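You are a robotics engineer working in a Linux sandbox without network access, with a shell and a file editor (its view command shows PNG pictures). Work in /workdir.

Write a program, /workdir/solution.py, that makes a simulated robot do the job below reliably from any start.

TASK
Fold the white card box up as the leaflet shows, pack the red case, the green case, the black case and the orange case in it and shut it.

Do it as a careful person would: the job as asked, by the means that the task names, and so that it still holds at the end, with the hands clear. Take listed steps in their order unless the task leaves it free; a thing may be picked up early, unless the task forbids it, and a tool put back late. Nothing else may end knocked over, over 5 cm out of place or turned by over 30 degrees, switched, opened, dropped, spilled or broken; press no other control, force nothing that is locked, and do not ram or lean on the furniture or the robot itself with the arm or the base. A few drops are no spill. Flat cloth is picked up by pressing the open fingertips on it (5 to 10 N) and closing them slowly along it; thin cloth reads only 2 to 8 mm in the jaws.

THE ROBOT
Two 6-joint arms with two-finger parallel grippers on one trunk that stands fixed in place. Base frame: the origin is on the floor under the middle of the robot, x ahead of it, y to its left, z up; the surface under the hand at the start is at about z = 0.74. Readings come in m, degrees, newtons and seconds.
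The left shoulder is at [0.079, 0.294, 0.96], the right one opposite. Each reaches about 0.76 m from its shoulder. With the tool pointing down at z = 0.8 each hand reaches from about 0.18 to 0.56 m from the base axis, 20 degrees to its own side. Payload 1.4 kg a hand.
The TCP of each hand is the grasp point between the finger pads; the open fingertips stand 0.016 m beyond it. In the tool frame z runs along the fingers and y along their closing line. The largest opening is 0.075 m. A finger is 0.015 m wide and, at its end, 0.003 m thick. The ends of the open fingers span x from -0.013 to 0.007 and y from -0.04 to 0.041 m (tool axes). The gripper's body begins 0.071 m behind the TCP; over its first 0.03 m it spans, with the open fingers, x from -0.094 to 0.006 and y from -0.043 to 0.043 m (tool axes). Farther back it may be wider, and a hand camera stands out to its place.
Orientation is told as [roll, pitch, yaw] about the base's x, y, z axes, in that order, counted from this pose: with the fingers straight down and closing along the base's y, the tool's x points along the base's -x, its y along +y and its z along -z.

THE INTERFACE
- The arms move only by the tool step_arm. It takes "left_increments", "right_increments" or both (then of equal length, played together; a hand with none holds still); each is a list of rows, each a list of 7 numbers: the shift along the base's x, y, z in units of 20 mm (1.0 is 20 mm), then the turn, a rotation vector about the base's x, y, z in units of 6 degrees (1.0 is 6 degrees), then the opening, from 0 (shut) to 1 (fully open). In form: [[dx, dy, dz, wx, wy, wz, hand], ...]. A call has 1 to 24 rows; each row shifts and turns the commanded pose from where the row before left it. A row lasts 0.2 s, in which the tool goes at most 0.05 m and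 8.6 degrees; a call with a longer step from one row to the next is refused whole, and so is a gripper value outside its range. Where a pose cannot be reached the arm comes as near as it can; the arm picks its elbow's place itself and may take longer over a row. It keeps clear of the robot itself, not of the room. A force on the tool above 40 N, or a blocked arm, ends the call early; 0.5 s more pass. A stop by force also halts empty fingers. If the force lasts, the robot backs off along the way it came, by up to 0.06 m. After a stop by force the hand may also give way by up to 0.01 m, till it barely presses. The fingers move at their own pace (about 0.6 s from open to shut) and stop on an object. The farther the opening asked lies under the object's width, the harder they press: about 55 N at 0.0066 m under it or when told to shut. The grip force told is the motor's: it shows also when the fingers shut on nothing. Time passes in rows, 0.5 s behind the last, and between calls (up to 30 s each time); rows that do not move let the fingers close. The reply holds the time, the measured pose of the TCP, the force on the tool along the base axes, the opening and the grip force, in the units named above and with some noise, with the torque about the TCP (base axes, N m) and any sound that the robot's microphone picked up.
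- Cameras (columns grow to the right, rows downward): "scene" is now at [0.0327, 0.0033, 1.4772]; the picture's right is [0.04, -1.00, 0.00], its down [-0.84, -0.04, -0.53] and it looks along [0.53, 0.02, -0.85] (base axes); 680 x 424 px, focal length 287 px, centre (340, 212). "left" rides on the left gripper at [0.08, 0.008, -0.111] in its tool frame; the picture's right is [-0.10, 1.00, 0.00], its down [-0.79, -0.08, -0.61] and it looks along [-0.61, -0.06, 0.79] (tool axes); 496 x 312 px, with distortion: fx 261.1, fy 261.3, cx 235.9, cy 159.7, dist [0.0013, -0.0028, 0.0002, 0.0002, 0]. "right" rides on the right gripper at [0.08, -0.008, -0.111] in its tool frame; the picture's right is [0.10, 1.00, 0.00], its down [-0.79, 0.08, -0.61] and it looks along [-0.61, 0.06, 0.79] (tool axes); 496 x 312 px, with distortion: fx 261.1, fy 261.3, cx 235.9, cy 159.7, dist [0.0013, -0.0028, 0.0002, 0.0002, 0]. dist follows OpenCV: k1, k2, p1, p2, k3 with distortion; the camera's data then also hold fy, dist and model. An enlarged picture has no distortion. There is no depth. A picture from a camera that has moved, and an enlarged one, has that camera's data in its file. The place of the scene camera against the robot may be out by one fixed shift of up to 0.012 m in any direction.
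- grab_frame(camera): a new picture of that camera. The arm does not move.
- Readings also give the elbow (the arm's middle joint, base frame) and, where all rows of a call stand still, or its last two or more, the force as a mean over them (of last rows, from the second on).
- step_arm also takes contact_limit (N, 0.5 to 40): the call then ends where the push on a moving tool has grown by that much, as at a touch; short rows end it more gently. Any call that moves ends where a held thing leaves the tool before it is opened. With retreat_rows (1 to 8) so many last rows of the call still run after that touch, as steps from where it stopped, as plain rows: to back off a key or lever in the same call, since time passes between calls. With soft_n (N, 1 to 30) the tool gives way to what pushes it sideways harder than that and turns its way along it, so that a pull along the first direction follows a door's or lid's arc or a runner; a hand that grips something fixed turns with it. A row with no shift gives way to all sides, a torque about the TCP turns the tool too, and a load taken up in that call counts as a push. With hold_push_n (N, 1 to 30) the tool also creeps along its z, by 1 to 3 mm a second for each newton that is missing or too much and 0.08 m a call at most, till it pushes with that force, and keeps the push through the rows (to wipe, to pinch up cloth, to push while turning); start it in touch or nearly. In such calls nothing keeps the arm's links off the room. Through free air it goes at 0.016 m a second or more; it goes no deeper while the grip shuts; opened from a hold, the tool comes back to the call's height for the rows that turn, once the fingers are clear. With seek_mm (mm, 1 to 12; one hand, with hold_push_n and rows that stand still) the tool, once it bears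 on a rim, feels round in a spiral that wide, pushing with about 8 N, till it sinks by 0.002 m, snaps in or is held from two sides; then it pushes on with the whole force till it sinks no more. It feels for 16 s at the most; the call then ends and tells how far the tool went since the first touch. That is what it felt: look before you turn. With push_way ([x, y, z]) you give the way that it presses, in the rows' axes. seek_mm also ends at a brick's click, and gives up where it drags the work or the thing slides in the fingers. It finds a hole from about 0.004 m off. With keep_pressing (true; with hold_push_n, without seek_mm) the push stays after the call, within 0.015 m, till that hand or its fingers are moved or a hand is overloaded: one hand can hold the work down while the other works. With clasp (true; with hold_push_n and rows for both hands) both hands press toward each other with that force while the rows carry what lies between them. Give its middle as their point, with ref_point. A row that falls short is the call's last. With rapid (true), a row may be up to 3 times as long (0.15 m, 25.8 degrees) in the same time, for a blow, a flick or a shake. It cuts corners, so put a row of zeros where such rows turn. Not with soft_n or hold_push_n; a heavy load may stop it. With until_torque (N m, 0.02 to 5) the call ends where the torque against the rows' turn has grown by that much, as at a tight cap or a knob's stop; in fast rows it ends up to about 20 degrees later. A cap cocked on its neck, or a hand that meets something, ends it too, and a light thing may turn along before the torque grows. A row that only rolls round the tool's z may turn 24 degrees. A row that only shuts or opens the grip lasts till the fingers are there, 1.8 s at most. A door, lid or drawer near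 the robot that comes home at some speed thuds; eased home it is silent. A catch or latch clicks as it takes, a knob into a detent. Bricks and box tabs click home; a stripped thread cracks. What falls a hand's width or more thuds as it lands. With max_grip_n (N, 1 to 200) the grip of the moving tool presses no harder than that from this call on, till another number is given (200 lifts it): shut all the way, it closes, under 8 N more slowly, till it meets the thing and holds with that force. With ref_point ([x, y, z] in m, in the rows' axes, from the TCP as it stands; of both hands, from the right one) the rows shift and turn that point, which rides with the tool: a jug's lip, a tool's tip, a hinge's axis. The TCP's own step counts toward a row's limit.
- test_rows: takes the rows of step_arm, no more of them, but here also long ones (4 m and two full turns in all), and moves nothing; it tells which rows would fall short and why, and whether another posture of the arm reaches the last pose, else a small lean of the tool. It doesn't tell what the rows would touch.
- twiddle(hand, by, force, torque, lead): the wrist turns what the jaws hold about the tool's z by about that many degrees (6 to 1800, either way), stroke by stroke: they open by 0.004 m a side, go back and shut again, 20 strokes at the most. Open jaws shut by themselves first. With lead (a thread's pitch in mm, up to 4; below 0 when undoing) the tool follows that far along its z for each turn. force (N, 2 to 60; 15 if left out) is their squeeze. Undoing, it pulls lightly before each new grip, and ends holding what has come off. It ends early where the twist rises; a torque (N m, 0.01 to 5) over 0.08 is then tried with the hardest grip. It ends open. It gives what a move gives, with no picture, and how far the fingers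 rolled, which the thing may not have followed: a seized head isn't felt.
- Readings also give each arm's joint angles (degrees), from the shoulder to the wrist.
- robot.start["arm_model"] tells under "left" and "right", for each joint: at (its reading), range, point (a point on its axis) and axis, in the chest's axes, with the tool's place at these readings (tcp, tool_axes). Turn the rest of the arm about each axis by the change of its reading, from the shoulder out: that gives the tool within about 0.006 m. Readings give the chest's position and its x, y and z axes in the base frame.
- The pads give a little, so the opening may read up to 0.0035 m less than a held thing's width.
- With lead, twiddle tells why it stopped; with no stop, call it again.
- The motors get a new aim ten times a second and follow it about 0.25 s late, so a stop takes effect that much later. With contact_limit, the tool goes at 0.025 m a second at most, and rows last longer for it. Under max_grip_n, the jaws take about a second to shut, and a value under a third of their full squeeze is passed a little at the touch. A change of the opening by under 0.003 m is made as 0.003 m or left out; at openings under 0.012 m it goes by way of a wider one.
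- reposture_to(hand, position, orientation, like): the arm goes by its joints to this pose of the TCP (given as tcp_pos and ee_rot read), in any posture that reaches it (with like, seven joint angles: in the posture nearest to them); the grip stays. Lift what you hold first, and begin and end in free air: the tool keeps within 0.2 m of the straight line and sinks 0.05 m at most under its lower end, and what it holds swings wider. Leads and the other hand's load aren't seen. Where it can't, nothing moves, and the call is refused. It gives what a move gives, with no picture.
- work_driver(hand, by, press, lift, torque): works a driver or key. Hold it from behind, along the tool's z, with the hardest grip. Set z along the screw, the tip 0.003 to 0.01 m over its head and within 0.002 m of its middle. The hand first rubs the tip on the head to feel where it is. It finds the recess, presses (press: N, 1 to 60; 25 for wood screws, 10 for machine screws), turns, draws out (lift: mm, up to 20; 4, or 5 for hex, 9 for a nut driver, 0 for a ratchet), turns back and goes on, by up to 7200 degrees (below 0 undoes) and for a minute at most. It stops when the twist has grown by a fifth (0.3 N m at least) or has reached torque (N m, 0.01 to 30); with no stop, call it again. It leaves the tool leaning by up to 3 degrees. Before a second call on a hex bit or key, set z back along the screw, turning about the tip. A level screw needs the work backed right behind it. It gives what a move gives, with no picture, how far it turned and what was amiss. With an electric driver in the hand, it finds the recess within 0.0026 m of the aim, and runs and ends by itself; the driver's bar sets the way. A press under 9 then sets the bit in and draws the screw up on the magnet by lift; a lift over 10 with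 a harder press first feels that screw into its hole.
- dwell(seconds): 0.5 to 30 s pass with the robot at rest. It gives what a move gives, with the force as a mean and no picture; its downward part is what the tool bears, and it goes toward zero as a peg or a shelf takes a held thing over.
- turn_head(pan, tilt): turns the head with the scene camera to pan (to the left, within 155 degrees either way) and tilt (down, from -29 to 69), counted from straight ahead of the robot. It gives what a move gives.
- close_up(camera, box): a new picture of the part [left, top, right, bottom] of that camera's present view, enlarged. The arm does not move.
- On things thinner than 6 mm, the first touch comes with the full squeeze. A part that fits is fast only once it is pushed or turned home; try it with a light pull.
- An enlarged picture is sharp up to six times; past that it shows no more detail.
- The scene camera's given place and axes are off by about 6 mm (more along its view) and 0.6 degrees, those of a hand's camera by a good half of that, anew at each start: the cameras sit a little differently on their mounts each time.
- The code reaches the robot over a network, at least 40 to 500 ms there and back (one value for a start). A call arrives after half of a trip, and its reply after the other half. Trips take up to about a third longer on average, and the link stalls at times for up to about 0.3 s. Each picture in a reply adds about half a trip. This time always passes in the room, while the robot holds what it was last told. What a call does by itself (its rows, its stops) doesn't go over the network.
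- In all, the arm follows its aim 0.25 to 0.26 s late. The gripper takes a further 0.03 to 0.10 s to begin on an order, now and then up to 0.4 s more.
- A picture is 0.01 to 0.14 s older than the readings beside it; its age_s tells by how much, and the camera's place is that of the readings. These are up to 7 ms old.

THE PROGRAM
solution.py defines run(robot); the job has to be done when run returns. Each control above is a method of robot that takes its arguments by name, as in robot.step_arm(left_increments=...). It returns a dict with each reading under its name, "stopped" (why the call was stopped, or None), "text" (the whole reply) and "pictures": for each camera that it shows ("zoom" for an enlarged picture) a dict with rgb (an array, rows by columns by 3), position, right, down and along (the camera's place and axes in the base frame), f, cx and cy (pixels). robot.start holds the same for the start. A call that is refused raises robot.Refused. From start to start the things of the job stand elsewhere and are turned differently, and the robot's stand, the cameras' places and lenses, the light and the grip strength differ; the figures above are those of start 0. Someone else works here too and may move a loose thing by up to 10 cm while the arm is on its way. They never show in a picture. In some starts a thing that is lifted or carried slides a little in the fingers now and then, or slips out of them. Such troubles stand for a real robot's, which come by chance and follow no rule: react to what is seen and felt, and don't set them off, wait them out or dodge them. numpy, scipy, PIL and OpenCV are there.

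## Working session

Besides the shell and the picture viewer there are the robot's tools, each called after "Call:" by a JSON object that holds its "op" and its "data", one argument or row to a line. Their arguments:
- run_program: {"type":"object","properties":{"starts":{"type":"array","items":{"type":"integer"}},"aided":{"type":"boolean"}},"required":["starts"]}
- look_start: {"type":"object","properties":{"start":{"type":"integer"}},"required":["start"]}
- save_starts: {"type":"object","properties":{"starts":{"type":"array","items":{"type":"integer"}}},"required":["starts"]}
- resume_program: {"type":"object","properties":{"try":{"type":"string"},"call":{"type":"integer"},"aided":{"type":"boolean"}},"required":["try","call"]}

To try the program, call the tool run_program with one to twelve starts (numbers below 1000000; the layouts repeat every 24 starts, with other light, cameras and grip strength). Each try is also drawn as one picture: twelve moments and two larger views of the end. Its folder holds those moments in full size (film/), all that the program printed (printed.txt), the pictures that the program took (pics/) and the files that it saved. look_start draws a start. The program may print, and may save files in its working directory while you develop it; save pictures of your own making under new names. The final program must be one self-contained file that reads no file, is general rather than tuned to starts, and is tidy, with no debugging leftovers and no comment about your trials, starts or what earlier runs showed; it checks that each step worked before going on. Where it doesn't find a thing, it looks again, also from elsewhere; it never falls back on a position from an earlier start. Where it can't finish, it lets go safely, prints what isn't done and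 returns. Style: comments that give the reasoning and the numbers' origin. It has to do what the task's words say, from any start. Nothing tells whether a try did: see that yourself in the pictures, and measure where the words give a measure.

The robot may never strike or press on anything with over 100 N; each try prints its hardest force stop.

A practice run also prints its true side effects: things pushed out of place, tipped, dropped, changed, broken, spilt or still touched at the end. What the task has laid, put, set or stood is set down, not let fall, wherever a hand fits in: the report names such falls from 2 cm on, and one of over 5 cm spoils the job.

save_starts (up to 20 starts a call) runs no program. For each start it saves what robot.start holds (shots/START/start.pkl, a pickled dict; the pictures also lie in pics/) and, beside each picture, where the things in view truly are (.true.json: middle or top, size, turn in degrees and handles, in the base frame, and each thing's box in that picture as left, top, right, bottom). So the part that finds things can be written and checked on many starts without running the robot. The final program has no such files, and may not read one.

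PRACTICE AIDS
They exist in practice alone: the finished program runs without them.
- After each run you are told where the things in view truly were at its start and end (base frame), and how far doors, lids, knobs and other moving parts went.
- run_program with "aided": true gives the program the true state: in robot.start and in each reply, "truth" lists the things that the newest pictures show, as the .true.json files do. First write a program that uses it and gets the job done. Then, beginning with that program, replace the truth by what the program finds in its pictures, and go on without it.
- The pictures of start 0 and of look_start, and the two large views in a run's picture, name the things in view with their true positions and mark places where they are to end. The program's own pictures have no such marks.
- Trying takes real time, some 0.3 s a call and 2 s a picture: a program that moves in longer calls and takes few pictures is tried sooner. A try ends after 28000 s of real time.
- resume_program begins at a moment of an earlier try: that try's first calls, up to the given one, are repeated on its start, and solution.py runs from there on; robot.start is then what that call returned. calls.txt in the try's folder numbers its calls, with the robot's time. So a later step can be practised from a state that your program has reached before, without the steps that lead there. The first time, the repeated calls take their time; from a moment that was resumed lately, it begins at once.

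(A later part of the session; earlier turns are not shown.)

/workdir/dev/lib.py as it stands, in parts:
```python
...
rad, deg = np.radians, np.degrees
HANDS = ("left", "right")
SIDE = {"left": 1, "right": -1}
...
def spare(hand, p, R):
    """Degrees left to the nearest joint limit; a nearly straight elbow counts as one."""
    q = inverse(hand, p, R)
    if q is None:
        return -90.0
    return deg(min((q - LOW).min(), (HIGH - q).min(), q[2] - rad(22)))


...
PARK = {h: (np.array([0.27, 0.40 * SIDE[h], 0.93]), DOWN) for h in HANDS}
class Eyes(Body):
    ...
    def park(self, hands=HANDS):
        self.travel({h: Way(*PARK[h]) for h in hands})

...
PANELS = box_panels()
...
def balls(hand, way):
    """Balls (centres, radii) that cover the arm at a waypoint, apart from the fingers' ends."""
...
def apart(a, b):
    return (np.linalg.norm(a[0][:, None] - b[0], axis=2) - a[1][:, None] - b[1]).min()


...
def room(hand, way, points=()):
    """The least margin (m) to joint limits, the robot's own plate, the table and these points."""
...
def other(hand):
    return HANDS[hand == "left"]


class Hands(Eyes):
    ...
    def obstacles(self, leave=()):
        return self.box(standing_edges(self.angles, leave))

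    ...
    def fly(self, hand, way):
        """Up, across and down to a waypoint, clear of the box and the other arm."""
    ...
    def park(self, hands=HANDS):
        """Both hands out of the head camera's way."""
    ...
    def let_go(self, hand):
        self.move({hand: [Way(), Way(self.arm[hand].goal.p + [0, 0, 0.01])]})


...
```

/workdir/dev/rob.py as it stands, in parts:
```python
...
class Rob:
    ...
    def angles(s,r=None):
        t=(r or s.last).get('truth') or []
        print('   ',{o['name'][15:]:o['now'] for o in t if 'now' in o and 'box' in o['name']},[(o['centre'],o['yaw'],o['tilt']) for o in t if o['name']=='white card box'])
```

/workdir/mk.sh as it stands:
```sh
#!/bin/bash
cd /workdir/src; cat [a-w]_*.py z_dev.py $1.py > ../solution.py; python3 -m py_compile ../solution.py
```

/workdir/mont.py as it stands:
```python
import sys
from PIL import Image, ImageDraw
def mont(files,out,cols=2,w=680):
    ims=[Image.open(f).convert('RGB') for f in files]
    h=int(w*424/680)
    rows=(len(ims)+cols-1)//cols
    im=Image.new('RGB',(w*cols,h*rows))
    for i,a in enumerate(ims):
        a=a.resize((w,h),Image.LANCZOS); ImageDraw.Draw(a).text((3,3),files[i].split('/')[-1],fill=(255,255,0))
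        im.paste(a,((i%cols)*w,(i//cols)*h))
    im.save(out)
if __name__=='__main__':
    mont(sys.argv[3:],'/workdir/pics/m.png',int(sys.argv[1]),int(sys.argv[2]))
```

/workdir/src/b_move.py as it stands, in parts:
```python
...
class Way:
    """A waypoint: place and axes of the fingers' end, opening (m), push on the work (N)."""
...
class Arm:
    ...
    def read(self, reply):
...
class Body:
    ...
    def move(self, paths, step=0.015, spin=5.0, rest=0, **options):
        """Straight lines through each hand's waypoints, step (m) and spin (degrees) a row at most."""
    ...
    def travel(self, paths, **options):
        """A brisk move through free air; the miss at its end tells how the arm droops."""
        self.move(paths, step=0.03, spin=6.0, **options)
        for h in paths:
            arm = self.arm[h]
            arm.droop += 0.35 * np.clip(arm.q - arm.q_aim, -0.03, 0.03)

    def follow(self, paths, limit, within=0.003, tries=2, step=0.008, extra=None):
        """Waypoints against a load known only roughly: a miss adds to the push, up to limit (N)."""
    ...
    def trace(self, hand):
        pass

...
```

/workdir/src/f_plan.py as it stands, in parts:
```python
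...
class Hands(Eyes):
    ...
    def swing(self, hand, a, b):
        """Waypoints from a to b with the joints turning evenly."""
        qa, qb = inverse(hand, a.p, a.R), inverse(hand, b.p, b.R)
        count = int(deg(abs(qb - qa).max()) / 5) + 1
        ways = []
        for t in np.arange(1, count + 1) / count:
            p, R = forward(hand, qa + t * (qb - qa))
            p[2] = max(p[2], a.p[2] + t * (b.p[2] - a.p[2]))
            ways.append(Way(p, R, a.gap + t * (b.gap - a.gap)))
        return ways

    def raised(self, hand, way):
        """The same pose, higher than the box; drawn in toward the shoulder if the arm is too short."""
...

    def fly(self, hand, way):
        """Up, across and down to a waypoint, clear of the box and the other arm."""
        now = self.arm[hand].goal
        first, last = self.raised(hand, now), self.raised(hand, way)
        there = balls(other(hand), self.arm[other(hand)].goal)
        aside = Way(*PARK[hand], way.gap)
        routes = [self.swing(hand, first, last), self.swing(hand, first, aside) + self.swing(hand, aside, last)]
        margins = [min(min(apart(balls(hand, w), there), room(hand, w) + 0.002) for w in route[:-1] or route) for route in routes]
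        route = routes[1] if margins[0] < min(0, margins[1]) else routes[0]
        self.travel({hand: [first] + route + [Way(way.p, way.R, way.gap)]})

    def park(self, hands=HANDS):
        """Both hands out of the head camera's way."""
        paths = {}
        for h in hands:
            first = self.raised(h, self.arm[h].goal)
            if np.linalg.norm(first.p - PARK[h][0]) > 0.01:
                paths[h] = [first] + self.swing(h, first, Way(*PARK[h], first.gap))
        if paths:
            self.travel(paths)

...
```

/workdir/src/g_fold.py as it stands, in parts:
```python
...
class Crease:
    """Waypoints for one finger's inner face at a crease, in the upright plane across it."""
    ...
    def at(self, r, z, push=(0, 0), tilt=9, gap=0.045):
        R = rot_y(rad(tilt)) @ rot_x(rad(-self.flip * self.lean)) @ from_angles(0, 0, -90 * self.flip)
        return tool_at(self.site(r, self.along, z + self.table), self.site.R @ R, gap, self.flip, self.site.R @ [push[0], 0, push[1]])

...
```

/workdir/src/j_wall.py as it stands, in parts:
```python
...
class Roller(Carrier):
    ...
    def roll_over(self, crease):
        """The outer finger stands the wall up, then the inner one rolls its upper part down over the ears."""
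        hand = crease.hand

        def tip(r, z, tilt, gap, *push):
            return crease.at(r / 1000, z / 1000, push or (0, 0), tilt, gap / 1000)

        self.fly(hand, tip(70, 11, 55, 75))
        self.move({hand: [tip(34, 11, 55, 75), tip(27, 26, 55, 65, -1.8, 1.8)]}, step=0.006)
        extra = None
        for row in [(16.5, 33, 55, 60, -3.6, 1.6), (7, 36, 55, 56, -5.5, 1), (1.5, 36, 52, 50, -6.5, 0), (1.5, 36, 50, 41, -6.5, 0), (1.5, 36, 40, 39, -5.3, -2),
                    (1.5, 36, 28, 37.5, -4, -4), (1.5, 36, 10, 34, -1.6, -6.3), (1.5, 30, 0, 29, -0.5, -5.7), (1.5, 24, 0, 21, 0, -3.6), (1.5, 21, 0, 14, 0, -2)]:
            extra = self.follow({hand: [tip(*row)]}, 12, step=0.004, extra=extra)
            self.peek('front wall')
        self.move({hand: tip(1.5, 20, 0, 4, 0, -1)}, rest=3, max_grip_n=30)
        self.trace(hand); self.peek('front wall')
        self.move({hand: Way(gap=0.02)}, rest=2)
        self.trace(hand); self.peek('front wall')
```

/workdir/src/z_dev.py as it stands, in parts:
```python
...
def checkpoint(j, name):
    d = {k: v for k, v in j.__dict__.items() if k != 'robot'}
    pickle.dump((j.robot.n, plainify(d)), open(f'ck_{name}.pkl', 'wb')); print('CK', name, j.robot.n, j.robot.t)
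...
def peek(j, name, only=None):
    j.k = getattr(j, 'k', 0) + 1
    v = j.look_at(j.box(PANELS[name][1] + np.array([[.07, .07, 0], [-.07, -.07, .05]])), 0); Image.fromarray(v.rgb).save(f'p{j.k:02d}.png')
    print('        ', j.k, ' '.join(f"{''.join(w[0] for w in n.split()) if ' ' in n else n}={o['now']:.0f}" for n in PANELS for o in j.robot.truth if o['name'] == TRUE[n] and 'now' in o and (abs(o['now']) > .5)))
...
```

View /workdir/pics/m.png

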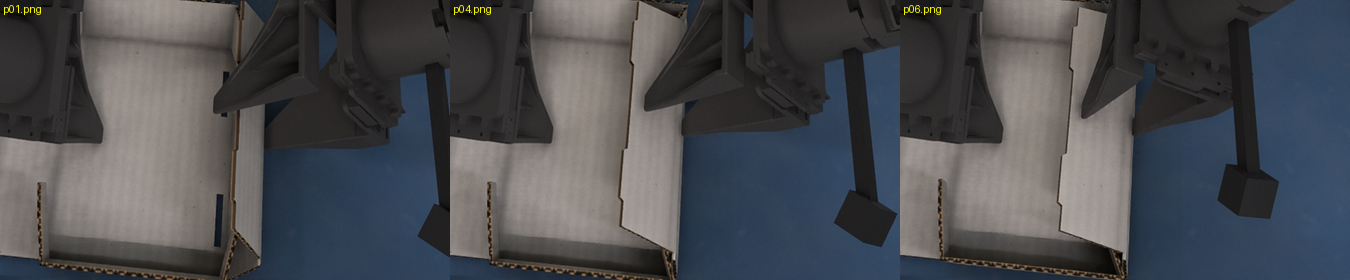

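```bash
cd /workdir; python3 - <<'E'
s=open('src/j_wall.py').read()
a=s.index("        self.move({hand: [tip(34, 11, 55, 75)"); b=s.index("            extra = self.follow(")
s=s[:a]+'''        self.move({hand: [tip(30, 10, 55, 75), tip(24, 22, 55, 68, -1.8, 1.8)]}, step=0.006)
        extra = None
        for row in [(14, 29, 55, 64, -3.6, 1.4), (6, 31, 58, 56, -4.2, 0.6), (5, 31, 58, 46, -4.2, 0), (5, 31, 48, 42, -3.8, -1.5),
                    (5, 31, 35, 39, -3, -3.5), (5, 31, 18, 35, -1.6, -5.5), (5, 30, 2, 30, -0.5, -5.7), (4, 25, 0, 22, 0, -3.6), (2.5, 21, 0, 14, 0, -2)]:
'''+s[b:]
open('src/j_wall.py','w').write(s)
E
./mk.sh x1
```

```text
(no output)
```

Call:
{"op": "resume_program", "data": {
  "try": "036_start11",
  "call": 263,
  "aided": true
}}

```text
start 11: the program crashed; ended at 565 s after 28 calls; force stops 0; side effects: order box is still touched; order box front is still touched; order box inner is still touched; picture: runs/039_start11/film.png
truly, at the start (base frame, m): white card box middle [0.408, -0.022, 0.741], turned -95.0 degrees; red case middle [0.374, 0.252, 0.749], turned 41.0 degrees; white card box inside top [0.41, -0.022, 0.743], turned -95.0 degrees; green case middle [0.328, 0.166, 0.749], turned -9.0 degrees; black case middle [0.371, -0.205, 0.749], turned 134.0 degrees; orange case middle [0.516, -0.233, 0.749], turned -113.0 degrees; white card box left front ear middle [0.332, 0.093, 0.741], turned to -0.0 degrees (shut 90.0, open 0.0); white card box left side middle [0.417, 0.086, 0.741], turned to 0.0 degrees (shut 90.0, open 0.0); white card box wall top middle [0.3, -0.013, 0.741], turned to -0.0 degrees (shut 90.0, open 0.0); white card box right front ear middle [0.315, -0.123, 0.741], turned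 to -0.0 degrees (shut 90.0, open 0.0); white card box front wall middle [0.325, -0.015, 0.741], turned to -0.0 degrees (shut 90.0, open 0.0); white card box inner wall middle [0.276, -0.011, 0.741], turned to 0.0 degrees (shut 90.0, open 0.0); white card box right side middle [0.4, -0.13, 0.741], turned to 0.0 degrees (shut 90.0, open 0.0); white card box left back ear middle [0.499, 0.079, 0.741], turned to 0.0 degrees (shut 90.0, open 0.0); slim brass core middle [0.34, -0.33, 0.751], turned -90.0 degrees; white card box back wall middle [0.491, -0.028, 0.741], turned to -0.0 degrees (shut 90.0, open 0.0)
truly, at the end (base frame, m): white card box middle [0.355, 0.025, 0.742], turned 0.0 degrees; red case middle [0.408, 0.354, 0.749], turned -1.0 degrees; white card box inside top [0.355, 0.027, 0.743], turned 0.0 degrees; green case middle [0.329, 0.357, 0.749], turned -1.0 degrees; black case middle [0.269, -0.268, 0.749], turned -1.0 degrees; orange case middle [0.516, -0.233, 0.749], turned -113.0 degrees; white card box wall top middle [0.355, -0.039, 0.788], turned to 7.0 degrees (shut 90.0, open 0.0); white card box front wall middle [0.355, -0.038, 0.763], turned to 86.2 degrees (shut 90.0, open 0.0); white card box inner wall middle [0.355, -0.036, 0.812], turned to 3.5 degrees (shut 90.0, open 0.0); white card box back wall middle [0.356, 0.109, 0.742], turned to 0.0 degrees (shut 90.0, open 0.0); white card box right front ear middle [0.425, -0.034, 0.772], turned to 87.9 degrees (shut 90.0, open 0.0); white card box left front ear middle [0.288, -0.034, 0.771], turned to 88.1 degrees (shut 90.0, open 0.0); white card box left back ear middle [0.285, 0.088, 0.77], turned to 80.4 degrees (shut 90.0, open 0.0); white card box right back ear middle [0.428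, 0.088, 0.771], turned to 79.3 degrees (shut 90.0, open 0.0); white card box left side middle [0.262, 0.025, 0.762], turned to 71.0 degrees (shut 90.0, open 0.0); white card box right side middle [0.45, 0.025, 0.761], turned to 66.9 degrees (shut 90.0, open 0.0)
truly, parts that move: white card box left front ear turns from 90 (shut) to 0 (open) degrees: -0 at the start, -0 to 122.5 on the way, 88.1 at the end; white card box left side turns from 90 (shut) to 0 (open) degrees: 0 at the start, 0 to 75 on the way, 71 at the end; white card box wall top turns from 90 (shut) to 0 (open) degrees: -0 at the start, -0 to 65.1 on the way, 7 at the end; white card box right front ear turns from 90 (shut) to 0 (open) degrees: -0 at the start, -0 to 122.5 on the way, 87.9 at the end; white card box front wall turns from 90 (shut) to 0 (open) degrees: -0 at the start, -0 to 99.9 on the way, 86.2 at the end; white card box inner wall turns from 90 (shut) to 0 (open) degrees: 0 at the start, 0 to 12.6 on the way, 3.5 at the end; white card box right side turns from 90 (shut) to 0 (open) degrees: 0 at the start, 0 to 68.7 on the way, 66.9 at the end; white card box left back ear turns from 90 (shut) to 0 (open) degrees: 0 at the start, 0 to 80.4 on the way, 80.4 at the end
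e=80 rs=66 rfe=93 rbe=79
    r [-41.   1.  64.] miss [12.  1. 17.] push [ 6.8 -0.9 -5.5] load [-5.1  1.5  7.9] 42.8
    r [-41.   2.  64.] miss [12.  2. 17.] push [ 5.3 -1.3 -7.3] load [-3.9  2.4  9.4] 42.8
         4 fw=97 wt=19 iw=2 ls=68 lfe=109 lbe=80 rs=65 rfe=108 rbe=79
    r [-35.   2.  61.] miss [16.  2. 19.] push [  3.1  -1.7 -11.4] load [-2.   2.9 14.1] 41.8
    r [-36.   1.  61.] miss [14.  1. 19.] push [  1.8  -2.  -11.7] load [-1.5  3.2 15.3] 41.8
         5 fw=98 wt=31 iw=1 ls=66 lfe=114 lbe=80 rs=65 rfe=113 rbe=79
    r [-29.   2.  57.] miss [20.  2. 20.] push [ -0.4  -2.  -13.8] load [ 0.8  3.4 19.2] 37.8
    r [-29.   2.  57.] miss [20.  2. 20.] push [ -1.   -1.9 -11.8] load [ 1.4  3.2 17.3] 37.8
         6 fw=100 wt=45 iw=1 ls=66 lfe=122 lbe=80 rs=66 rfe=122 rbe=79
    r [-89.   1.   9.] miss [-37.   1. -21.] push [ -2.7  -1.9 -11.9] load [-1.1  0.9  6.1] 31.7
    r [-89.   2.  11.] miss [-38.   2. -19.] push [ 0.9 -1.3 -5.8] load [-5.7  0.5  1. ] 31.0
         7 fw=23 wt=62 iw=12 ls=75 lfe=74 lbe=80 rs=69 rfe=77 rbe=79
    r [-55.  -1.  25.] miss [-0. -1. -0.] push [ 4.1 -0.7  1.8] load [-4.6  0.6 -0. ] 20.2
         8 fw=86 wt=24 iw=6 ls=71 lfe=90 lbe=80 rs=67 rfe=91 rbe=79
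    r [-57.  -1.  25.] miss [ 0. -1.  4.] push [ 4.1 -0.7  3.5] load [-5.   0.6  0.4] 12.2
    r [-57.  -1.  24.] miss [-0. -1.  3.] push [ 4.3 -0.6  2.4] load [-5.   0.5  0.9] 12.2
         9 fw=90 wt=13 iw=3 ls=71 lfe=92 lbe=80 rs=67 rfe=92 rbe=79
Traceback (most recent call last):
  File "solution.py", line 1208, in run
    j.roll_over(c)
    ~~~~~~~~~~~^^^
  File "solution.py", line 1117, in roll_over
    self.move({hand: tip(1.5, 20, 0, 4, 0, -1)}, rest=3, max_grip_n=30)
    ~~~~~~~~~^^^^^^^^^^^^^^^^^^^^^^^^^^^^^^^^^^^^^^^^^^^^^^^^^^^^^^^^^^
  File "solution.py", line 266, in move
    self.send({h: [self.arm[h].row(g) for g in goals[h] + goals[h][-1:] * rest] for h in paths}, **options)
    ~~~~~~~~~^^^^^^^^^^^^^^^^^^^^^^^^^^^^^^^^^^^^^^^^^^^^^^^^^^^^^^^^^^^^^^^^^^^^^^^^^^^^^^^^^^^^^^^^^^^^^^
  File "solution.py", line 246, in send
    raise Trouble(f"a move was cut short: {reply['stopped'] or short[0]}")
<run_path>.Trouble: a move was cut short: stopped in row 5 (right hand): the held thing left the tool; the commanded pose is now the measured one
```

```bash
cd /workdir; head -10 runs/039_start11/printed.txt; R=runs/039_start11; python3 mont.py 3 450 $R/p01.png $R/p02.png $R/p03.png
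```

```text
    r [-59.   0.  53.] miss [-2.  0. -2.] push [ 3.6 -0.   1.4] load [-4.3  0.1 -1.4] 65.5
         1 fw=61 wt=40 iw=13 ls=70 lfe=77 lbe=80 rs=68 rfe=77 rbe=79
    r [-55.   1.  53.] miss [-2.  1. -2.] push [4.5 0.  0.8] load [-5.9  0.9 -1.6] 56.2
    r [-54.   1.  53.] miss [-1.  1. -2.] push [ 5.2 -0.1  0.8] load [-6.3  0.9 -1.2] 56.2
         2 fw=77 wt=35 iw=12 ls=69 lfe=84 lbe=80 rs=67 rfe=84 rbe=79
    r [-52.   1.  63.] miss [ 2.  1. 12.] push [ 5.6 -0.2  0.3] load [-7.7  0.7  2.9] 47.5
    r [-50.   1.  63.] miss [ 4.  1. 12.] push [ 6.9 -0.6 -2. ] load [-7.6  0.9  4.8] 47.5
         3 fw=89 wt=15 iw=6 ls=69 lfe=92 lbe=80 rs=66 rfe=93 rbe=79
    r [-41.   1.  64.] miss [12.  1. 17.] push [ 6.8 -0.9 -5.5] load [-5.1  1.5  7.9] 42.8
    r [-41.   2.  64.] miss [12.  2. 17.] push [ 5.3 -1.3 -7.3] load [-3.9  2.4  9.4] 42.8
```

View /workdir/pics/m.png

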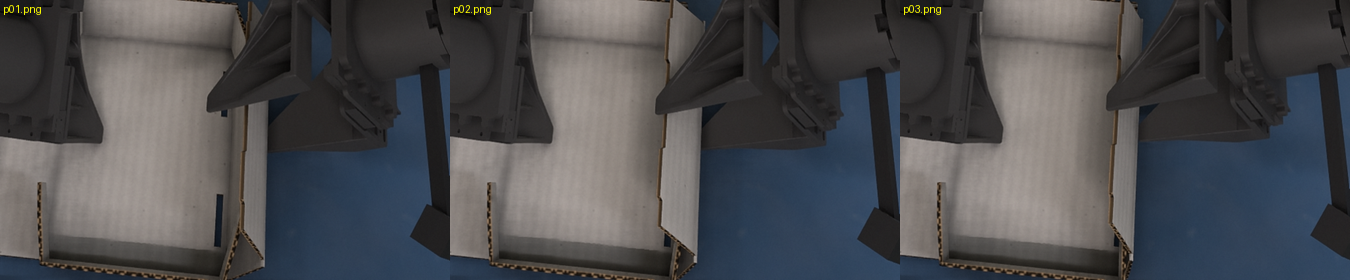

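```bash
cd /workdir; python3 - <<'E'
s=open('src/j_wall.py').read()
a=s.index("        def tip(r, z, tilt, gap, *push):"); b=s.index("        self.move({hand: Way(gap=0.02)}, rest=2)\n        self.trace", a)
s=s[:a]+'''        def tip(r, z, tilt, gap, *push):
            """By the tip of the finger that is nearer to the floor's middle."""
            return crease.at((r + gap * np.cos(rad(tilt))) / 1000, (z - gap * np.sin(rad(tilt))) / 1000, push or (0, 0), tilt, gap / 1000)

        self.fly(hand, tip(72, 50, 10, 44))
        self.move({hand: [tip(53, 53, 10, 44, -0.5, 0), tip(33, 61, 10, 44, -1.4, 0), tip(12, 65, 10, 44, -2, -1.2)]}, step=0.005)
        extra = None
        for row in [(-9, 61, 10, 44, -2, -3), (-17, 52, 10, 44, -1.3, -5), (-19, 45, 12, 42, -1, -7), (-27, 43.5, 12, 34, -1, -7.5), (-27, 35, 8, 30, -0.5, -7.5),
                    (-24, 28, 0, 26, 0, -6), (-18, 23, 0, 20, 0, -4), (-12, 22, 0, 14, 0, -2)]:
            extra = self.follow({hand: [tip(*row)]}, 14, step=0.004, extra=extra, within=0.002)
            self.peek('front wall')
        self.move({hand: tip(-5, 22, 0, 3, 0, -1)}, rest=3, max_grip_n=30)
        self.trace(hand); self.peek('front wall')
'''+s[b:]
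open('src/j_wall.py','w').write(s)
E
./mk.sh x1
```

```text
(no output)
```

Call:
{"op": "resume_program", "data": {
  "try": "036_start11",
  "call": 263,
  "aided": true
}}

```text
start 11: the program ran to its end; ended at 575 s after 33 calls; force stops 0; side effects: none; picture: runs/040_start11/film.png
truly, at the start (base frame, m): white card box middle [0.408, -0.022, 0.741], turned -95.0 degrees; red case middle [0.374, 0.252, 0.749], turned 41.0 degrees; white card box inside top [0.41, -0.022, 0.743], turned -95.0 degrees; green case middle [0.328, 0.166, 0.749], turned -9.0 degrees; black case middle [0.371, -0.205, 0.749], turned 134.0 degrees; orange case middle [0.516, -0.233, 0.749], turned -113.0 degrees; white card box left front ear middle [0.332, 0.093, 0.741], turned to -0.0 degrees (shut 90.0, open 0.0); white card box left side middle [0.417, 0.086, 0.741], turned to 0.0 degrees (shut 90.0, open 0.0); white card box wall top middle [0.3, -0.013, 0.741], turned to -0.0 degrees (shut 90.0, open 0.0); white card box right front ear middle [0.315, -0.123, 0.741], turned to -0.0 degrees (shut 90.0, open 0.0); white card box front wall middle [0.325, -0.015, 0.741], turned to -0.0 degrees (shut 90.0, open 0.0); white card box inner wall middle [0.276, -0.011, 0.741], turned to 0.0 degrees (shut 90.0, open 0.0); white card box right side middle [0.4, -0.13, 0.741], turned to 0.0 degrees (shut 90.0, open 0.0); white card box left back ear middle [0.499, 0.079, 0.741], turned to 0.0 degrees (shut 90.0, open 0.0); slim brass core middle [0.34, -0.33, 0.751], turned -90.0 degrees; white card box back wall middle [0.491, -0.028, 0.741], turned to -0.0 degrees (shut 90.0, open 0.0)
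truly, at the end (base frame, m): white card box middle [0.355, 0.033, 0.742], turned 0.0 degrees; red case middle [0.408, 0.354, 0.749], turned -1.0 degrees; white card box inside top [0.355, 0.034, 0.743], turned 0.0 degrees; green case middle [0.329, 0.357, 0.749], turned -1.0 degrees; black case middle [0.269, -0.268, 0.749], turned -1.0 degrees; orange case middle [0.516, -0.233, 0.749], turned -113.0 degrees; stout brass core middle [0.34, -0.39, 0.751], turned -90.0 degrees; slim brass core middle [0.34, -0.33, 0.751], turned -90.0 degrees; pressure plate middle [0.325, -0.5, 0.744], turned -90.0 degrees; white card box lid flap middle [0.355, 0.267, 0.743], turned to 6.3 degrees (shut 90.0, open 0.0); yellow mould half middle [0.43, -0.36, 0.748], turned -90.0 degrees; white card box left lid wing middle [0.257, 0.197, 0.743], turned to 4.9 degrees (shut 90.0, open 0.0); mould clamp middle [0.46, -0.5, 0.776], turned -90.0 degrees; thumb nut middle [0.34, -0.615, 0.747], turned -90.0 degrees; white card box lid middle [0.355, 0.194, 0.742], turned to 0.0 degrees (shut 90.0, open 0.0); brass sprue bush middle [0.52, -0.36, 0.762], turned -90.0 degrees
truly, parts that move: white card box left front ear turns from 90 (shut) to 0 (open) degrees: -0 at the start, -0 to 133.2 on the way, 124.6 at the end; white card box left side turns from 90 (shut) to 0 (open) degrees: 0 at the start, 0 to 85 on the way, 83 at the end; white card box wall top turns from 90 (shut) to 0 (open) degrees: -0 at the start, -0 to 71.7 on the way, 69.2 at the end; white card box right front ear turns from 90 (shut) to 0 (open) degrees: -0 at the start, -0 to 137.2 on the way, 126 at the end; white card box front wall turns from 90 (shut) to 0 (open) degrees: -0 at the start, -0 to 93.1 on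 the way, 93.1 at the end; white card box inner wall turns from 90 (shut) to 0 (open) degrees: 0 at the start, 0 to 22.2 on the way, 12.7 at the end; white card box right side turns from 90 (shut) to 0 (open) degrees: 0 at the start, 0 to 84.9 on the way, 82.7 at the end; white card box left back ear turns from 90 (shut) to 0 (open) degrees: 0 at the start, 0 to 80.4 on the way, 80.3 at the end
    r [-75.   1.  57.] miss [-1.  1. -0.] push [ 2. -0. -3.] load [-2.   0.1  2.9] 43.6
         1 fw=64 wt=66 iw=19 ls=70 lfe=87 lbe=80 rs=68 rfe=89 rbe=79
    r [-61.   0.  52.] miss [5. 0. 3.] push [ 1.4 -0.1 -5. ] load [-0.9  0.3  6.3] 43.9
    r [-60.   1.  52.] miss [6. 1. 3.] push [ 1.  -0.2 -5.7] load [-0.4  0.5  6.8] 43.9
         2 fw=79 wt=66 iw=19 ls=73 lfe=110 lbe=80 rs=71 rfe=112 rbe=79
    r [-50.  -1.  45.] miss [13. -1.  4.] push [ 0.2 -0.4 -8.3] load [1.7 0.7 9.3] 41.4
    r [-50.  -1.  45.] miss [13. -1.  4.] push [-1.3 -0.6 -8.4] load [3.2 0.9 9.7] 41.4
         3 fw=89 wt=66 iw=20 ls=79 lfe=126 lbe=80 rs=78 rfe=129 rbe=79
    r [-47.  -0.  45.] miss [ 4. -0.  5.] push [-2.8 -0.8 -9. ] load [ 2.8  0.9 12.6] 34.6
    r [-47.  -0.  45.] miss [ 5. -0.  5.] push [ -2.9  -0.9 -10.3] load [ 3.   1.  13.7] 34.6
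         4 fw=89 wt=66 iw=21 ls=80 lfe=126 lbe=80 rs=79 rfe=130 rbe=79
    r [-45.   0.  44.] miss [ 5.  0. 11.] push [ -3.6  -1.  -11.6] load [ 3.5  1.1 16.7] 31.3
    r [-45.   1.  44.] miss [ 4.  1. 11.] push [ -3.2  -1.  -13.6] load [ 2.7  1.3 19.4] 31.3
         5 fw=93 wt=67 iw=22 ls=84 lfe=133 lbe=80 rs=84 rfe=137 rbe=79
    r [-46.   1.  46.] miss [ 4.  1. 18.] push [ -3.   -1.  -12.2] load [ 2.9  1.3 20.3] 26.3
    r [-46.   2.  46.] miss [ 4.  2. 18.] push [ -2.3  -0.9 -13.8] load [ 2.   1.2 22.9] 25.9
         6 fw=93 wt=67 iw=22 ls=85 lfe=133 lbe=80 rs=85 rfe=137 rbe=79
    r [-48.   1.  46.] miss [ 6.  1. 23.] push [ -1.6  -0.8 -11.9] load [ 1.1  1.2 21.7] 20.9
    r [-48.   2.  46.] miss [ 6.  2. 23.] push [ -1.1  -0.7 -13.9] load [ 0.6  1.2 22.9] 20.9
         7 fw=93 wt=70 iw=18 ls=85 lfe=133 lbe=80 rs=85 rfe=136 rbe=79
    r [-49.   1.  47.] miss [ 8.  1. 25.] push [ -0.6  -0.6 -12. ] load [ 0.1  1.1 22. ] 14.8
    r [-49.   1.  46.] miss [ 8.  1. 24.] push [ -0.4  -0.6 -14. ] load [-0.2  1.2 23.9] 14.8
         8 fw=93 wt=72 iw=15 ls=85 lfe=133 lbe=80 rs=85 rfe=134 rbe=79
    r [-49.  -2.  48.] miss [ 9. -2. 26.] push [ 0.  0. -1.] load [ 0.1  0.1 10.2] 4.0
         9 fw=93 wt=70 iw=14 ls=83 lfe=125 lbe=80 rs=83 rfe=127 rbe=79
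    r [-55.  -0.  48.] miss [ 3. -0. 26.] push [0. 0. 0.] load [-0.6 -0.1 10.2] 19.4
         10 fw=93 wt=69 iw=14 ls=83 lfe=124 lbe=80 rs=83 rfe=126 rbe=79
> end 574 (0.3591, 0.0368, 90.3 deg) 0 ls=70 lfe=74 rs=68 rfe=77 rbe=79 fw=25 wt=40 iw=13 lbe=80 flap=6 lw=5 rw=2
CK wall 296 574.5
```

```bash
cd /workdir; python3 - <<'E'
s=open('src/j_wall.py').read()
a=s.index("        self.fly(hand, tip(72, 50, 10, 44))")
s=s[:a]+'''        self.fly(hand, tip(72, 50, 20, 44))
        self.move({hand: [tip(53, 53, 20, 44, -0.5, 0), tip(33, 61, 20, 44, -1.4, 0), tip(12, 65, 20, 44, -2, -1.2),
                          tip(-9, 61, 20, 44, -2, -3), tip(-20, 55, 20, 44, -1, -6)]}, step=0.005)
        self.trace(hand); self.peek('front wall')
        self.angles.update({"front wall": 78, "wall top": 66, "inner wall": 19})
        self.let_go(other(hand))
        for name in ("left side", "right side"):
            self.press_side(other(hand), name)
            self.trace(hand); self.peek('front wall')
        self.park([other(hand)])
        checkpoint(self, 'seated')
        extra = None
        for row in [(-25, 45, 15, 36, -1, -7), (-27, 35, 8, 30, -0.5, -7.5),
                    (-24, 28, 0, 26, 0, -6), (-18, 23, 0, 20, 0, -4), (-12, 22, 0, 14, 0, -2)]:
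            extra = self.follow({hand: [tip(*row)]}, 14, step=0.004, extra=extra, within=0.002)
            self.peek('front wall')
        self.move({hand: tip(-5, 22, 0, 3, 0, -1)}, rest=3, max_grip_n=30)
        self.trace(hand); self.peek('front wall')
        self.move({hand: Way(gap=0.02)}, rest=2)
        self.trace(hand); self.peek('front wall')

    def press_side(self, hand, name):
        """Push a side wall upright for a moment, clear of the other hand."""
        points, there = self.obstacles([name]), balls(other(hand), self.arm[other(hand)].goal)
        back = -np.sign(PANELS[name][1][1])
        best = (-1, None)
        for flip in (1, -1):
            for lean in (-30, -20, -10, 0, 10, 20, 30):
                for along in (0, 0.015, 0.03):
                    crease = Crease(self.box, name, hand, flip, lean, back * along)
                    ways = [crease.at(0.026, 0.028, (0, 0), 5, 0.04), crease.at(0.001, 0.028, (-2.2, 0), 0, 0.03)]
                    margin = min(min(room(hand, w, points) for w in ways), 0.008)
                    if margin > 0:
                        margin = min(margin, *(apart(balls(hand, w), there) for w in ways))
                    best = max(best, (margin - 0.05 * along - 2e-5 * abs(lean), ways, flip, lean, along), key=lambda option: option[0])
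        print(name, best[0], best[2:])
        ways = best[1]
        self.fly(hand, ways[0])
        self.move({hand: ways[1]}, step=0.005, rest=1)
        self.trace(hand); self.peek('front wall')
        self.move({hand: ways[0]}, step=0.006)
'''
open('src/j_wall.py','w').write(s)
E
./mk.sh x1
```

```text
(no output)
```

Call:
{"op": "resume_program", "data": {
  "try": "036_start11",
  "call": 263,
  "aided": true
}}

```text
start 11: the program crashed; ended at 559 s after 11 calls; force stops 0; side effects: order box inner is still touched; picture: runs/041_start11/film.png
truly, at the start (base frame, m): white card box middle [0.408, -0.022, 0.741], turned -95.0 degrees; red case middle [0.374, 0.252, 0.749], turned 41.0 degrees; white card box inside top [0.41, -0.022, 0.743], turned -95.0 degrees; green case middle [0.328, 0.166, 0.749], turned -9.0 degrees; black case middle [0.371, -0.205, 0.749], turned 134.0 degrees; orange case middle [0.516, -0.233, 0.749], turned -113.0 degrees; white card box left front ear middle [0.332, 0.093, 0.741], turned to -0.0 degrees (shut 90.0, open 0.0); white card box left side middle [0.417, 0.086, 0.741], turned to 0.0 degrees (shut 90.0, open 0.0); white card box wall top middle [0.3, -0.013, 0.741], turned to -0.0 degrees (shut 90.0, open 0.0); white card box right front ear middle [0.315, -0.123, 0.741], turned to -0.0 degrees (shut 90.0, open 0.0); white card box front wall middle [0.325, -0.015, 0.741], turned to -0.0 degrees (shut 90.0, open 0.0); white card box inner wall middle [0.276, -0.011, 0.741], turned to 0.0 degrees (shut 90.0, open 0.0); white card box right side middle [0.4, -0.13, 0.741], turned to 0.0 degrees (shut 90.0, open 0.0); white card box left back ear middle [0.499, 0.079, 0.741], turned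 to 0.0 degrees (shut 90.0, open 0.0); slim brass core middle [0.34, -0.33, 0.751], turned -90.0 degrees; white card box back wall middle [0.491, -0.028, 0.741], turned to -0.0 degrees (shut 90.0, open 0.0)
truly, at the end (base frame, m): white card box middle [0.356, 0.025, 0.741], turned 0.0 degrees; red case middle [0.408, 0.354, 0.749], turned -1.0 degrees; white card box inside top [0.356, 0.026, 0.743], turned 0.0 degrees; green case middle [0.329, 0.357, 0.749], turned -1.0 degrees; black case middle [0.269, -0.268, 0.749], turned -1.0 degrees; orange case middle [0.516, -0.233, 0.749], turned -113.0 degrees; white card box wall top middle [0.356, -0.042, 0.786], turned to 65.2 degrees (shut 90.0, open 0.0); white card box inner wall middle [0.356, -0.019, 0.794], turned to 19.5 degrees (shut 90.0, open 0.0); white card box front wall middle [0.356, -0.041, 0.763], turned to 78.7 degrees (shut 90.0, open 0.0); white card box left front ear middle [0.293, -0.035, 0.767], turned to 87.5 degrees (shut 90.0, open 0.0); white card box right front ear middle [0.425, -0.024, 0.77], turned to 110.3 degrees (shut 90.0, open 0.0); white card box right side middle [0.449, 0.025, 0.762], turned to 71.2 degrees (shut 90.0, open 0.0); white card box right back ear middle [0.426, 0.087, 0.769], turned to 79.3 degrees (shut 90.0, open 0.0); white card box left side middle [0.266, 0.025, 0.763], turned to 81.9 degrees (shut 90.0, open 0.0); white card box back wall middle [0.356, 0.108, 0.742], turned to 0.0 degrees (shut 90.0, open 0.0); white card box left back ear middle [0.29, 0.087, 0.766], turned to 80.4 degrees (shut 90.0, open 0.0)
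truly, parts that move: white card box left front ear turns from 90 (shut) to 0 (open) degrees: -0 at the start, -0 to 107.2 on the way, 87.5 at the end; white card box left side turns from 90 (shut) to 0 (open) degrees: 0 at the start, 0 to 92.1 on the way, 81.9 at the end; white card box wall top turns from 90 (shut) to 0 (open) degrees: -0 at the start, -0 to 65.2 on the way, 65.2 at the end; white card box right front ear turns from 90 (shut) to 0 (open) degrees: -0 at the start, -0 to 110.3 on the way, 110.3 at the end; white card box front wall turns from 90 (shut) to 0 (open) degrees: -0 at the start, -0 to 78.7 on the way, 78.7 at the end; white card box inner wall turns from 90 (shut) to 0 (open) degrees: 0 at the start, 0 to 19.5 on the way, 19.5 at the end; white card box right side turns from 90 (shut) to 0 (open) degrees: 0 at the start, 0 to 71.2 on the way, 71.2 at the end; white card box left back ear turns from 90 (shut) to 0 (open) degrees: 0 at the start, 0 to 80.4 on the way, 80.4 at the end
    r [-62.   1.  48.] miss [0. 1. 1.] push [ 1. -0. -6.] load [-1.2  0.1  7. ] 44.6
         1 fw=78 wt=65 iw=19 ls=72 lfe=106 lbe=80 rs=70 rfe=108 rbe=79
left side 0.0074 (-1, 30, 0)
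    l [-6. 72. 31.] miss [-0. -1.  0.] push [-0.  -2.2  0. ] load [0.3 2.3 0.7] 29.2
         2 fw=78 wt=65 iw=19 ls=92 lfe=89 lbe=80 rs=71 rfe=110 rbe=79
    r [-61.   1.  48.] miss [1. 1. 0.] push [ 1. -0. -6.] load [-0.9  0.1  6.5] 44.6
         3 fw=78 wt=65 iw=19 ls=82 lfe=87 lbe=80 rs=71 rfe=110 rbe=79
right side 0.0066500000000000005 (1, 30, 0.015)
Traceback (most recent call last):
  File "solution.py", line 1239, in run
    j.roll_over(c)
    ~~~~~~~~~~~^^^
  File "solution.py", line 1118, in roll_over
    self.press_side(other(hand), name)
    ~~~~~~~~~~~~~~~^^^^^^^^^^^^^^^^^^^
  File "solution.py", line 1148, in press_side
    self.fly(hand, ways[0])
    ~~~~~~~~^^^^^^^^^^^^^^^
  File "solution.py", line 761, in fly
    self.travel({hand: [first] + route + [Way(way.p, way.R, way.gap)]})
    ~~~~~~~~~~~^^^^^^^^^^^^^^^^^^^^^^^^^^^^^^^^^^^^^^^^^^^^^^^^^^^^^^^^
  File "solution.py", line 270, in travel
    self.move(paths, step=0.03, spin=6.0, **options)
    ~~~~~~~~~^^^^^^^^^^^^^^^^^^^^^^^^^^^^^^^^^^^^^^^
  File "solution.py", line 266, in move
    self.send({h: [self.arm[h].row(g) for g in goals[h] + goals[h][-1:] * rest] for h in paths}, **options)
    ~~~~~~~~~^^^^^^^^^^^^^^^^^^^^^^^^^^^^^^^^^^^^^^^^^^^^^^^^^^^^^^^^^^^^^^^^^^^^^^^^^^^^^^^^^^^^^^^^^^^^^^
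  File "solution.py", line 246, in send
    raise Trouble(f"a move was cut short: {reply['stopped'] or short[0]}")
<run_path>.Trouble: a move was cut short: left hand out of reach, approached as far as the arm can: row 12 (row 12: the arm would meet the other arm; short by 0.007 m and 0.0 degrees)
```

```bash
cd /workdir; python3 - <<'E'
s=open('src/f_plan.py').read()
a=s.index("    def fly(self, hand, way):"); b=s.index("    def park(self, hands=HANDS):")
s=s[:a]+'''    def fly(self, hand, way):
        """Up, across and down to a waypoint, clear of the box and the other arm."""
        first, last = self.raised(hand, self.arm[hand].goal), self.raised(hand, way)
        there = balls(other(hand), self.arm[other(hand)].goal)
        aside = [self.raised(hand, Way(w.p + [0, 0.05 * SIDE[hand], 0], w.R, w.gap)) for w in (first, last)]
        ends = min(apart(balls(hand, w), there) for w in (first, last))
        best = (-np.inf, None)
        for stops in ([], aside, [Way(*PARK[hand], way.gap)]):
            if all(spare(hand, w.p, w.R) > 0 for w in stops):
                route = [w for a, b in zip([first] + stops, stops + [last]) for w in self.swing(hand, a, b)]
                margin = min(min(apart(balls(hand, w), there) - min(0.03, ends), room(hand, w)) for w in route[:-1] or route)
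                best = max(best, (margin, route), key=lambda option: option[0])
                if margin > -0.002:
                    break
        self.travel({hand: [first] + best[1] + [Way(way.p, way.R, way.gap)]})

'''+s[b:]
open('src/f_plan.py','w').write(s)
s=open('src/f_plan.py').read()
s=s.replace("count = int(deg(abs(qb - qa).max()) / 5) + 1","count = int(deg(abs(qb - qa).max()) / 4) + 1")
open('src/f_plan.py','w').write(s)
E
./mk.sh x1
```

```text
(no output)
```

Call:
{"op": "resume_program", "data": {
  "try": "036_start11",
  "call": 263,
  "aided": true
}}

```text
start 11: the program crashed; ended at 582 s after 27 calls; force stops 0; side effects: order box front is still touched; order box inner is still touched; picture: runs/042_start11/film.png
truly, at the start (base frame, m): white card box middle [0.408, -0.022, 0.741], turned -95.0 degrees; red case middle [0.374, 0.252, 0.749], turned 41.0 degrees; white card box inside top [0.41, -0.022, 0.743], turned -95.0 degrees; green case middle [0.328, 0.166, 0.749], turned -9.0 degrees; black case middle [0.371, -0.205, 0.749], turned 134.0 degrees; orange case middle [0.516, -0.233, 0.749], turned -113.0 degrees; white card box left front ear middle [0.332, 0.093, 0.741], turned to -0.0 degrees (shut 90.0, open 0.0); white card box left side middle [0.417, 0.086, 0.741], turned to 0.0 degrees (shut 90.0, open 0.0); white card box wall top middle [0.3, -0.013, 0.741], turned to -0.0 degrees (shut 90.0, open 0.0); white card box right front ear middle [0.315, -0.123, 0.741], turned to -0.0 degrees (shut 90.0, open 0.0); white card box front wall middle [0.325, -0.015, 0.741], turned to -0.0 degrees (shut 90.0, open 0.0); white card box inner wall middle [0.276, -0.011, 0.741], turned to 0.0 degrees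 (shut 90.0, open 0.0); white card box right side middle [0.4, -0.13, 0.741], turned to 0.0 degrees (shut 90.0, open 0.0); white card box left back ear middle [0.499, 0.079, 0.741], turned to 0.0 degrees (shut 90.0, open 0.0); slim brass core middle [0.34, -0.33, 0.751], turned -90.0 degrees; white card box back wall middle [0.491, -0.028, 0.741], turned to -0.0 degrees (shut 90.0, open 0.0)
truly, at the end (base frame, m): white card box middle [0.355, 0.026, 0.742], turned 0.0 degrees; red case middle [0.408, 0.354, 0.749], turned -1.0 degrees; white card box inside top [0.355, 0.027, 0.743], turned 0.0 degrees; green case middle [0.329, 0.357, 0.749], turned -1.0 degrees; black case middle [0.269, -0.268, 0.749], turned -1.0 degrees; orange case middle [0.516, -0.233, 0.749], turned -113.0 degrees; white card box wall top middle [0.355, -0.033, 0.785], turned to 97.6 degrees (shut 90.0, open 0.0); white card box inner wall middle [0.355, -0.018, 0.767], turned to 49.5 degrees (shut 90.0, open 0.0); white card box front wall middle [0.355, -0.036, 0.764], turned to 88.4 degrees (shut 90.0, open 0.0); white card box right front ear middle [0.414, -0.032, 0.763], turned to 89.5 degrees (shut 90.0, open 0.0); white card box left front ear middle [0.296, -0.033, 0.763], turned to 89.5 degrees (shut 90.0, open 0.0); white card box right side middle [0.441, 0.026, 0.763], turned to 90.1 degrees (shut 90.0, open 0.0); white card box left side middle [0.268, 0.025, 0.763], turned to 90.2 degrees (shut 90.0, open 0.0); white card box left back ear middle [0.292, 0.088, 0.763], turned to 80.3 degrees (shut 90.0, open 0.0); white card box right back ear middle [0.417, 0.089, 0.763], turned to 79.3 degrees (shut 90.0, open 0.0); white card box back wall middle [0.354, 0.109, 0.741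], turned to 0.3 degrees (shut 90.0, open 0.0)
truly, parts that move: white card box left front ear turns from 90 (shut) to 0 (open) degrees: -0 at the start, -0 to 105.4 on the way, 89.5 at the end; white card box left side turns from 90 (shut) to 0 (open) degrees: 0 at the start, 0 to 92.1 on the way, 90.2 at the end; white card box wall top turns from 90 (shut) to 0 (open) degrees: -0 at the start, -0 to 97.7 on the way, 97.6 at the end; white card box right front ear turns from 90 (shut) to 0 (open) degrees: -0 at the start, -0 to 109.2 on the way, 89.5 at the end; white card box front wall turns from 90 (shut) to 0 (open) degrees: -0 at the start, -0 to 88.4 on the way, 88.4 at the end; white card box inner wall turns from 90 (shut) to 0 (open) degrees: 0 at the start, 0 to 49.5 on the way, 49.5 at the end; white card box right side turns from 90 (shut) to 0 (open) degrees: 0 at the start, 0 to 92.1 on the way, 90.1 at the end; white card box left back ear turns from 90 (shut) to 0 (open) degrees: 0 at the start, 0 to 80.4 on the way, 80.3 at the end
8 rbe=79
    r [-62.   1.  48.] miss [0. 1. 1.] push [ 1. -0. -6.] load [-0.9  0.1  6. ] 44.6
         3 fw=77 wt=65 iw=19 ls=82 lfe=87 lbe=80 rs=71 rfe=108 rbe=79
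right side 0.0066500000000000005 (1, 30, 0.015)
    l [ 12. -72.  28.] miss [ 3.  1. -3.] push [0.  2.2 0. ] load [ 0.1 -2.1  0.3] 30.2
         4 fw=77 wt=66 iw=21 ls=82 lfe=87 lbe=80 rs=92 rfe=89 rbe=79
    r [-61.   1.  47.] miss [ 1.  1. -1.] push [ 1. -0. -6.] load [-0.5  0.1  5.1] 44.6
         5 fw=77 wt=67 iw=21 ls=82 lfe=87 lbe=80 rs=82 rfe=87 rbe=79
CK seated 280 572.5
    r [-46.   1.  40.] miss [7. 1. 0.] push [ 1. -0. -7.] load [0.3 0.4 7.3] 35.6
    r [-47.  -0.  40.] miss [ 7. -0.  0.] push [-0.1 -0.3 -6.3] load [1.2 0.5 6.8] 36.0
         6 fw=88 wt=71 iw=25 ls=86 lfe=102 lbe=80 rs=86 rfe=103 rbe=79
    r [-51.  -0.  32.] miss [-2. -0. -1.] push [-1.6 -0.4 -6.1] load [1.3 0.3 6.9] 29.9
    r [-51.   0.  31.] miss [-2.  0. -2.] push [-1.4 -0.3 -5.9] load [1.2 0.3 6.5] 29.9
         7 fw=87 wt=96 iw=28 ls=90 lfe=90 lbe=80 rs=90 rfe=90 rbe=79
    r [-51.   1.  30.] miss [-1.  1.  2.] push [-1.9 -0.3 -4. ] load [1.8 0.4 5.4] 25.2
    r [-52.  -0.  30.] miss [-2. -0.  2.] push [-1.8 -0.4 -4.6] load [1.5 0.4 6.6] 25.2
         8 fw=88 wt=98 iw=36 ls=90 lfe=90 lbe=80 rs=90 rfe=90 rbe=79
Traceback (most recent call last):
  File "solution.py", line 1244, in run
    j.roll_over(c)
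    ~~~~~~~~~~~^^^
  File "solution.py", line 1130, in roll_over
    extra = self.follow({hand: [tip(*row)]}, 14, step=0.004, extra=extra, within=0.002)
  File "solution.py", line 280, in follow
    self.move({h: Way(w.p, w.R, w.gap, w.push + extra[h]) for h, w in zip(paths, ways)}, step=step)
    ~~~~~~~~~^^^^^^^^^^^^^^^^^^^^^^^^^^^^^^^^^^^^^^^^^^^^^^^^^^^^^^^^^^^^^^^^^^^^^^^^^^^^^^^^^^^^^^
  File "solution.py", line 266, in move
    self.send({h: [self.arm[h].row(g) for g in goals[h] + goals[h][-1:] * rest] for h in paths}, **options)
    ~~~~~~~~~^^^^^^^^^^^^^^^^^^^^^^^^^^^^^^^^^^^^^^^^^^^^^^^^^^^^^^^^^^^^^^^^^^^^^^^^^^^^^^^^^^^^^^^^^^^^^^
  File "solution.py", line 246, in send
    raise Trouble(f"a move was cut short: {reply['stopped'] or short[0]}")
<run_path>.Trouble: a move was cut short: stopped in row 2 (right hand): the held thing left the tool; the commanded pose is now the measured one
```

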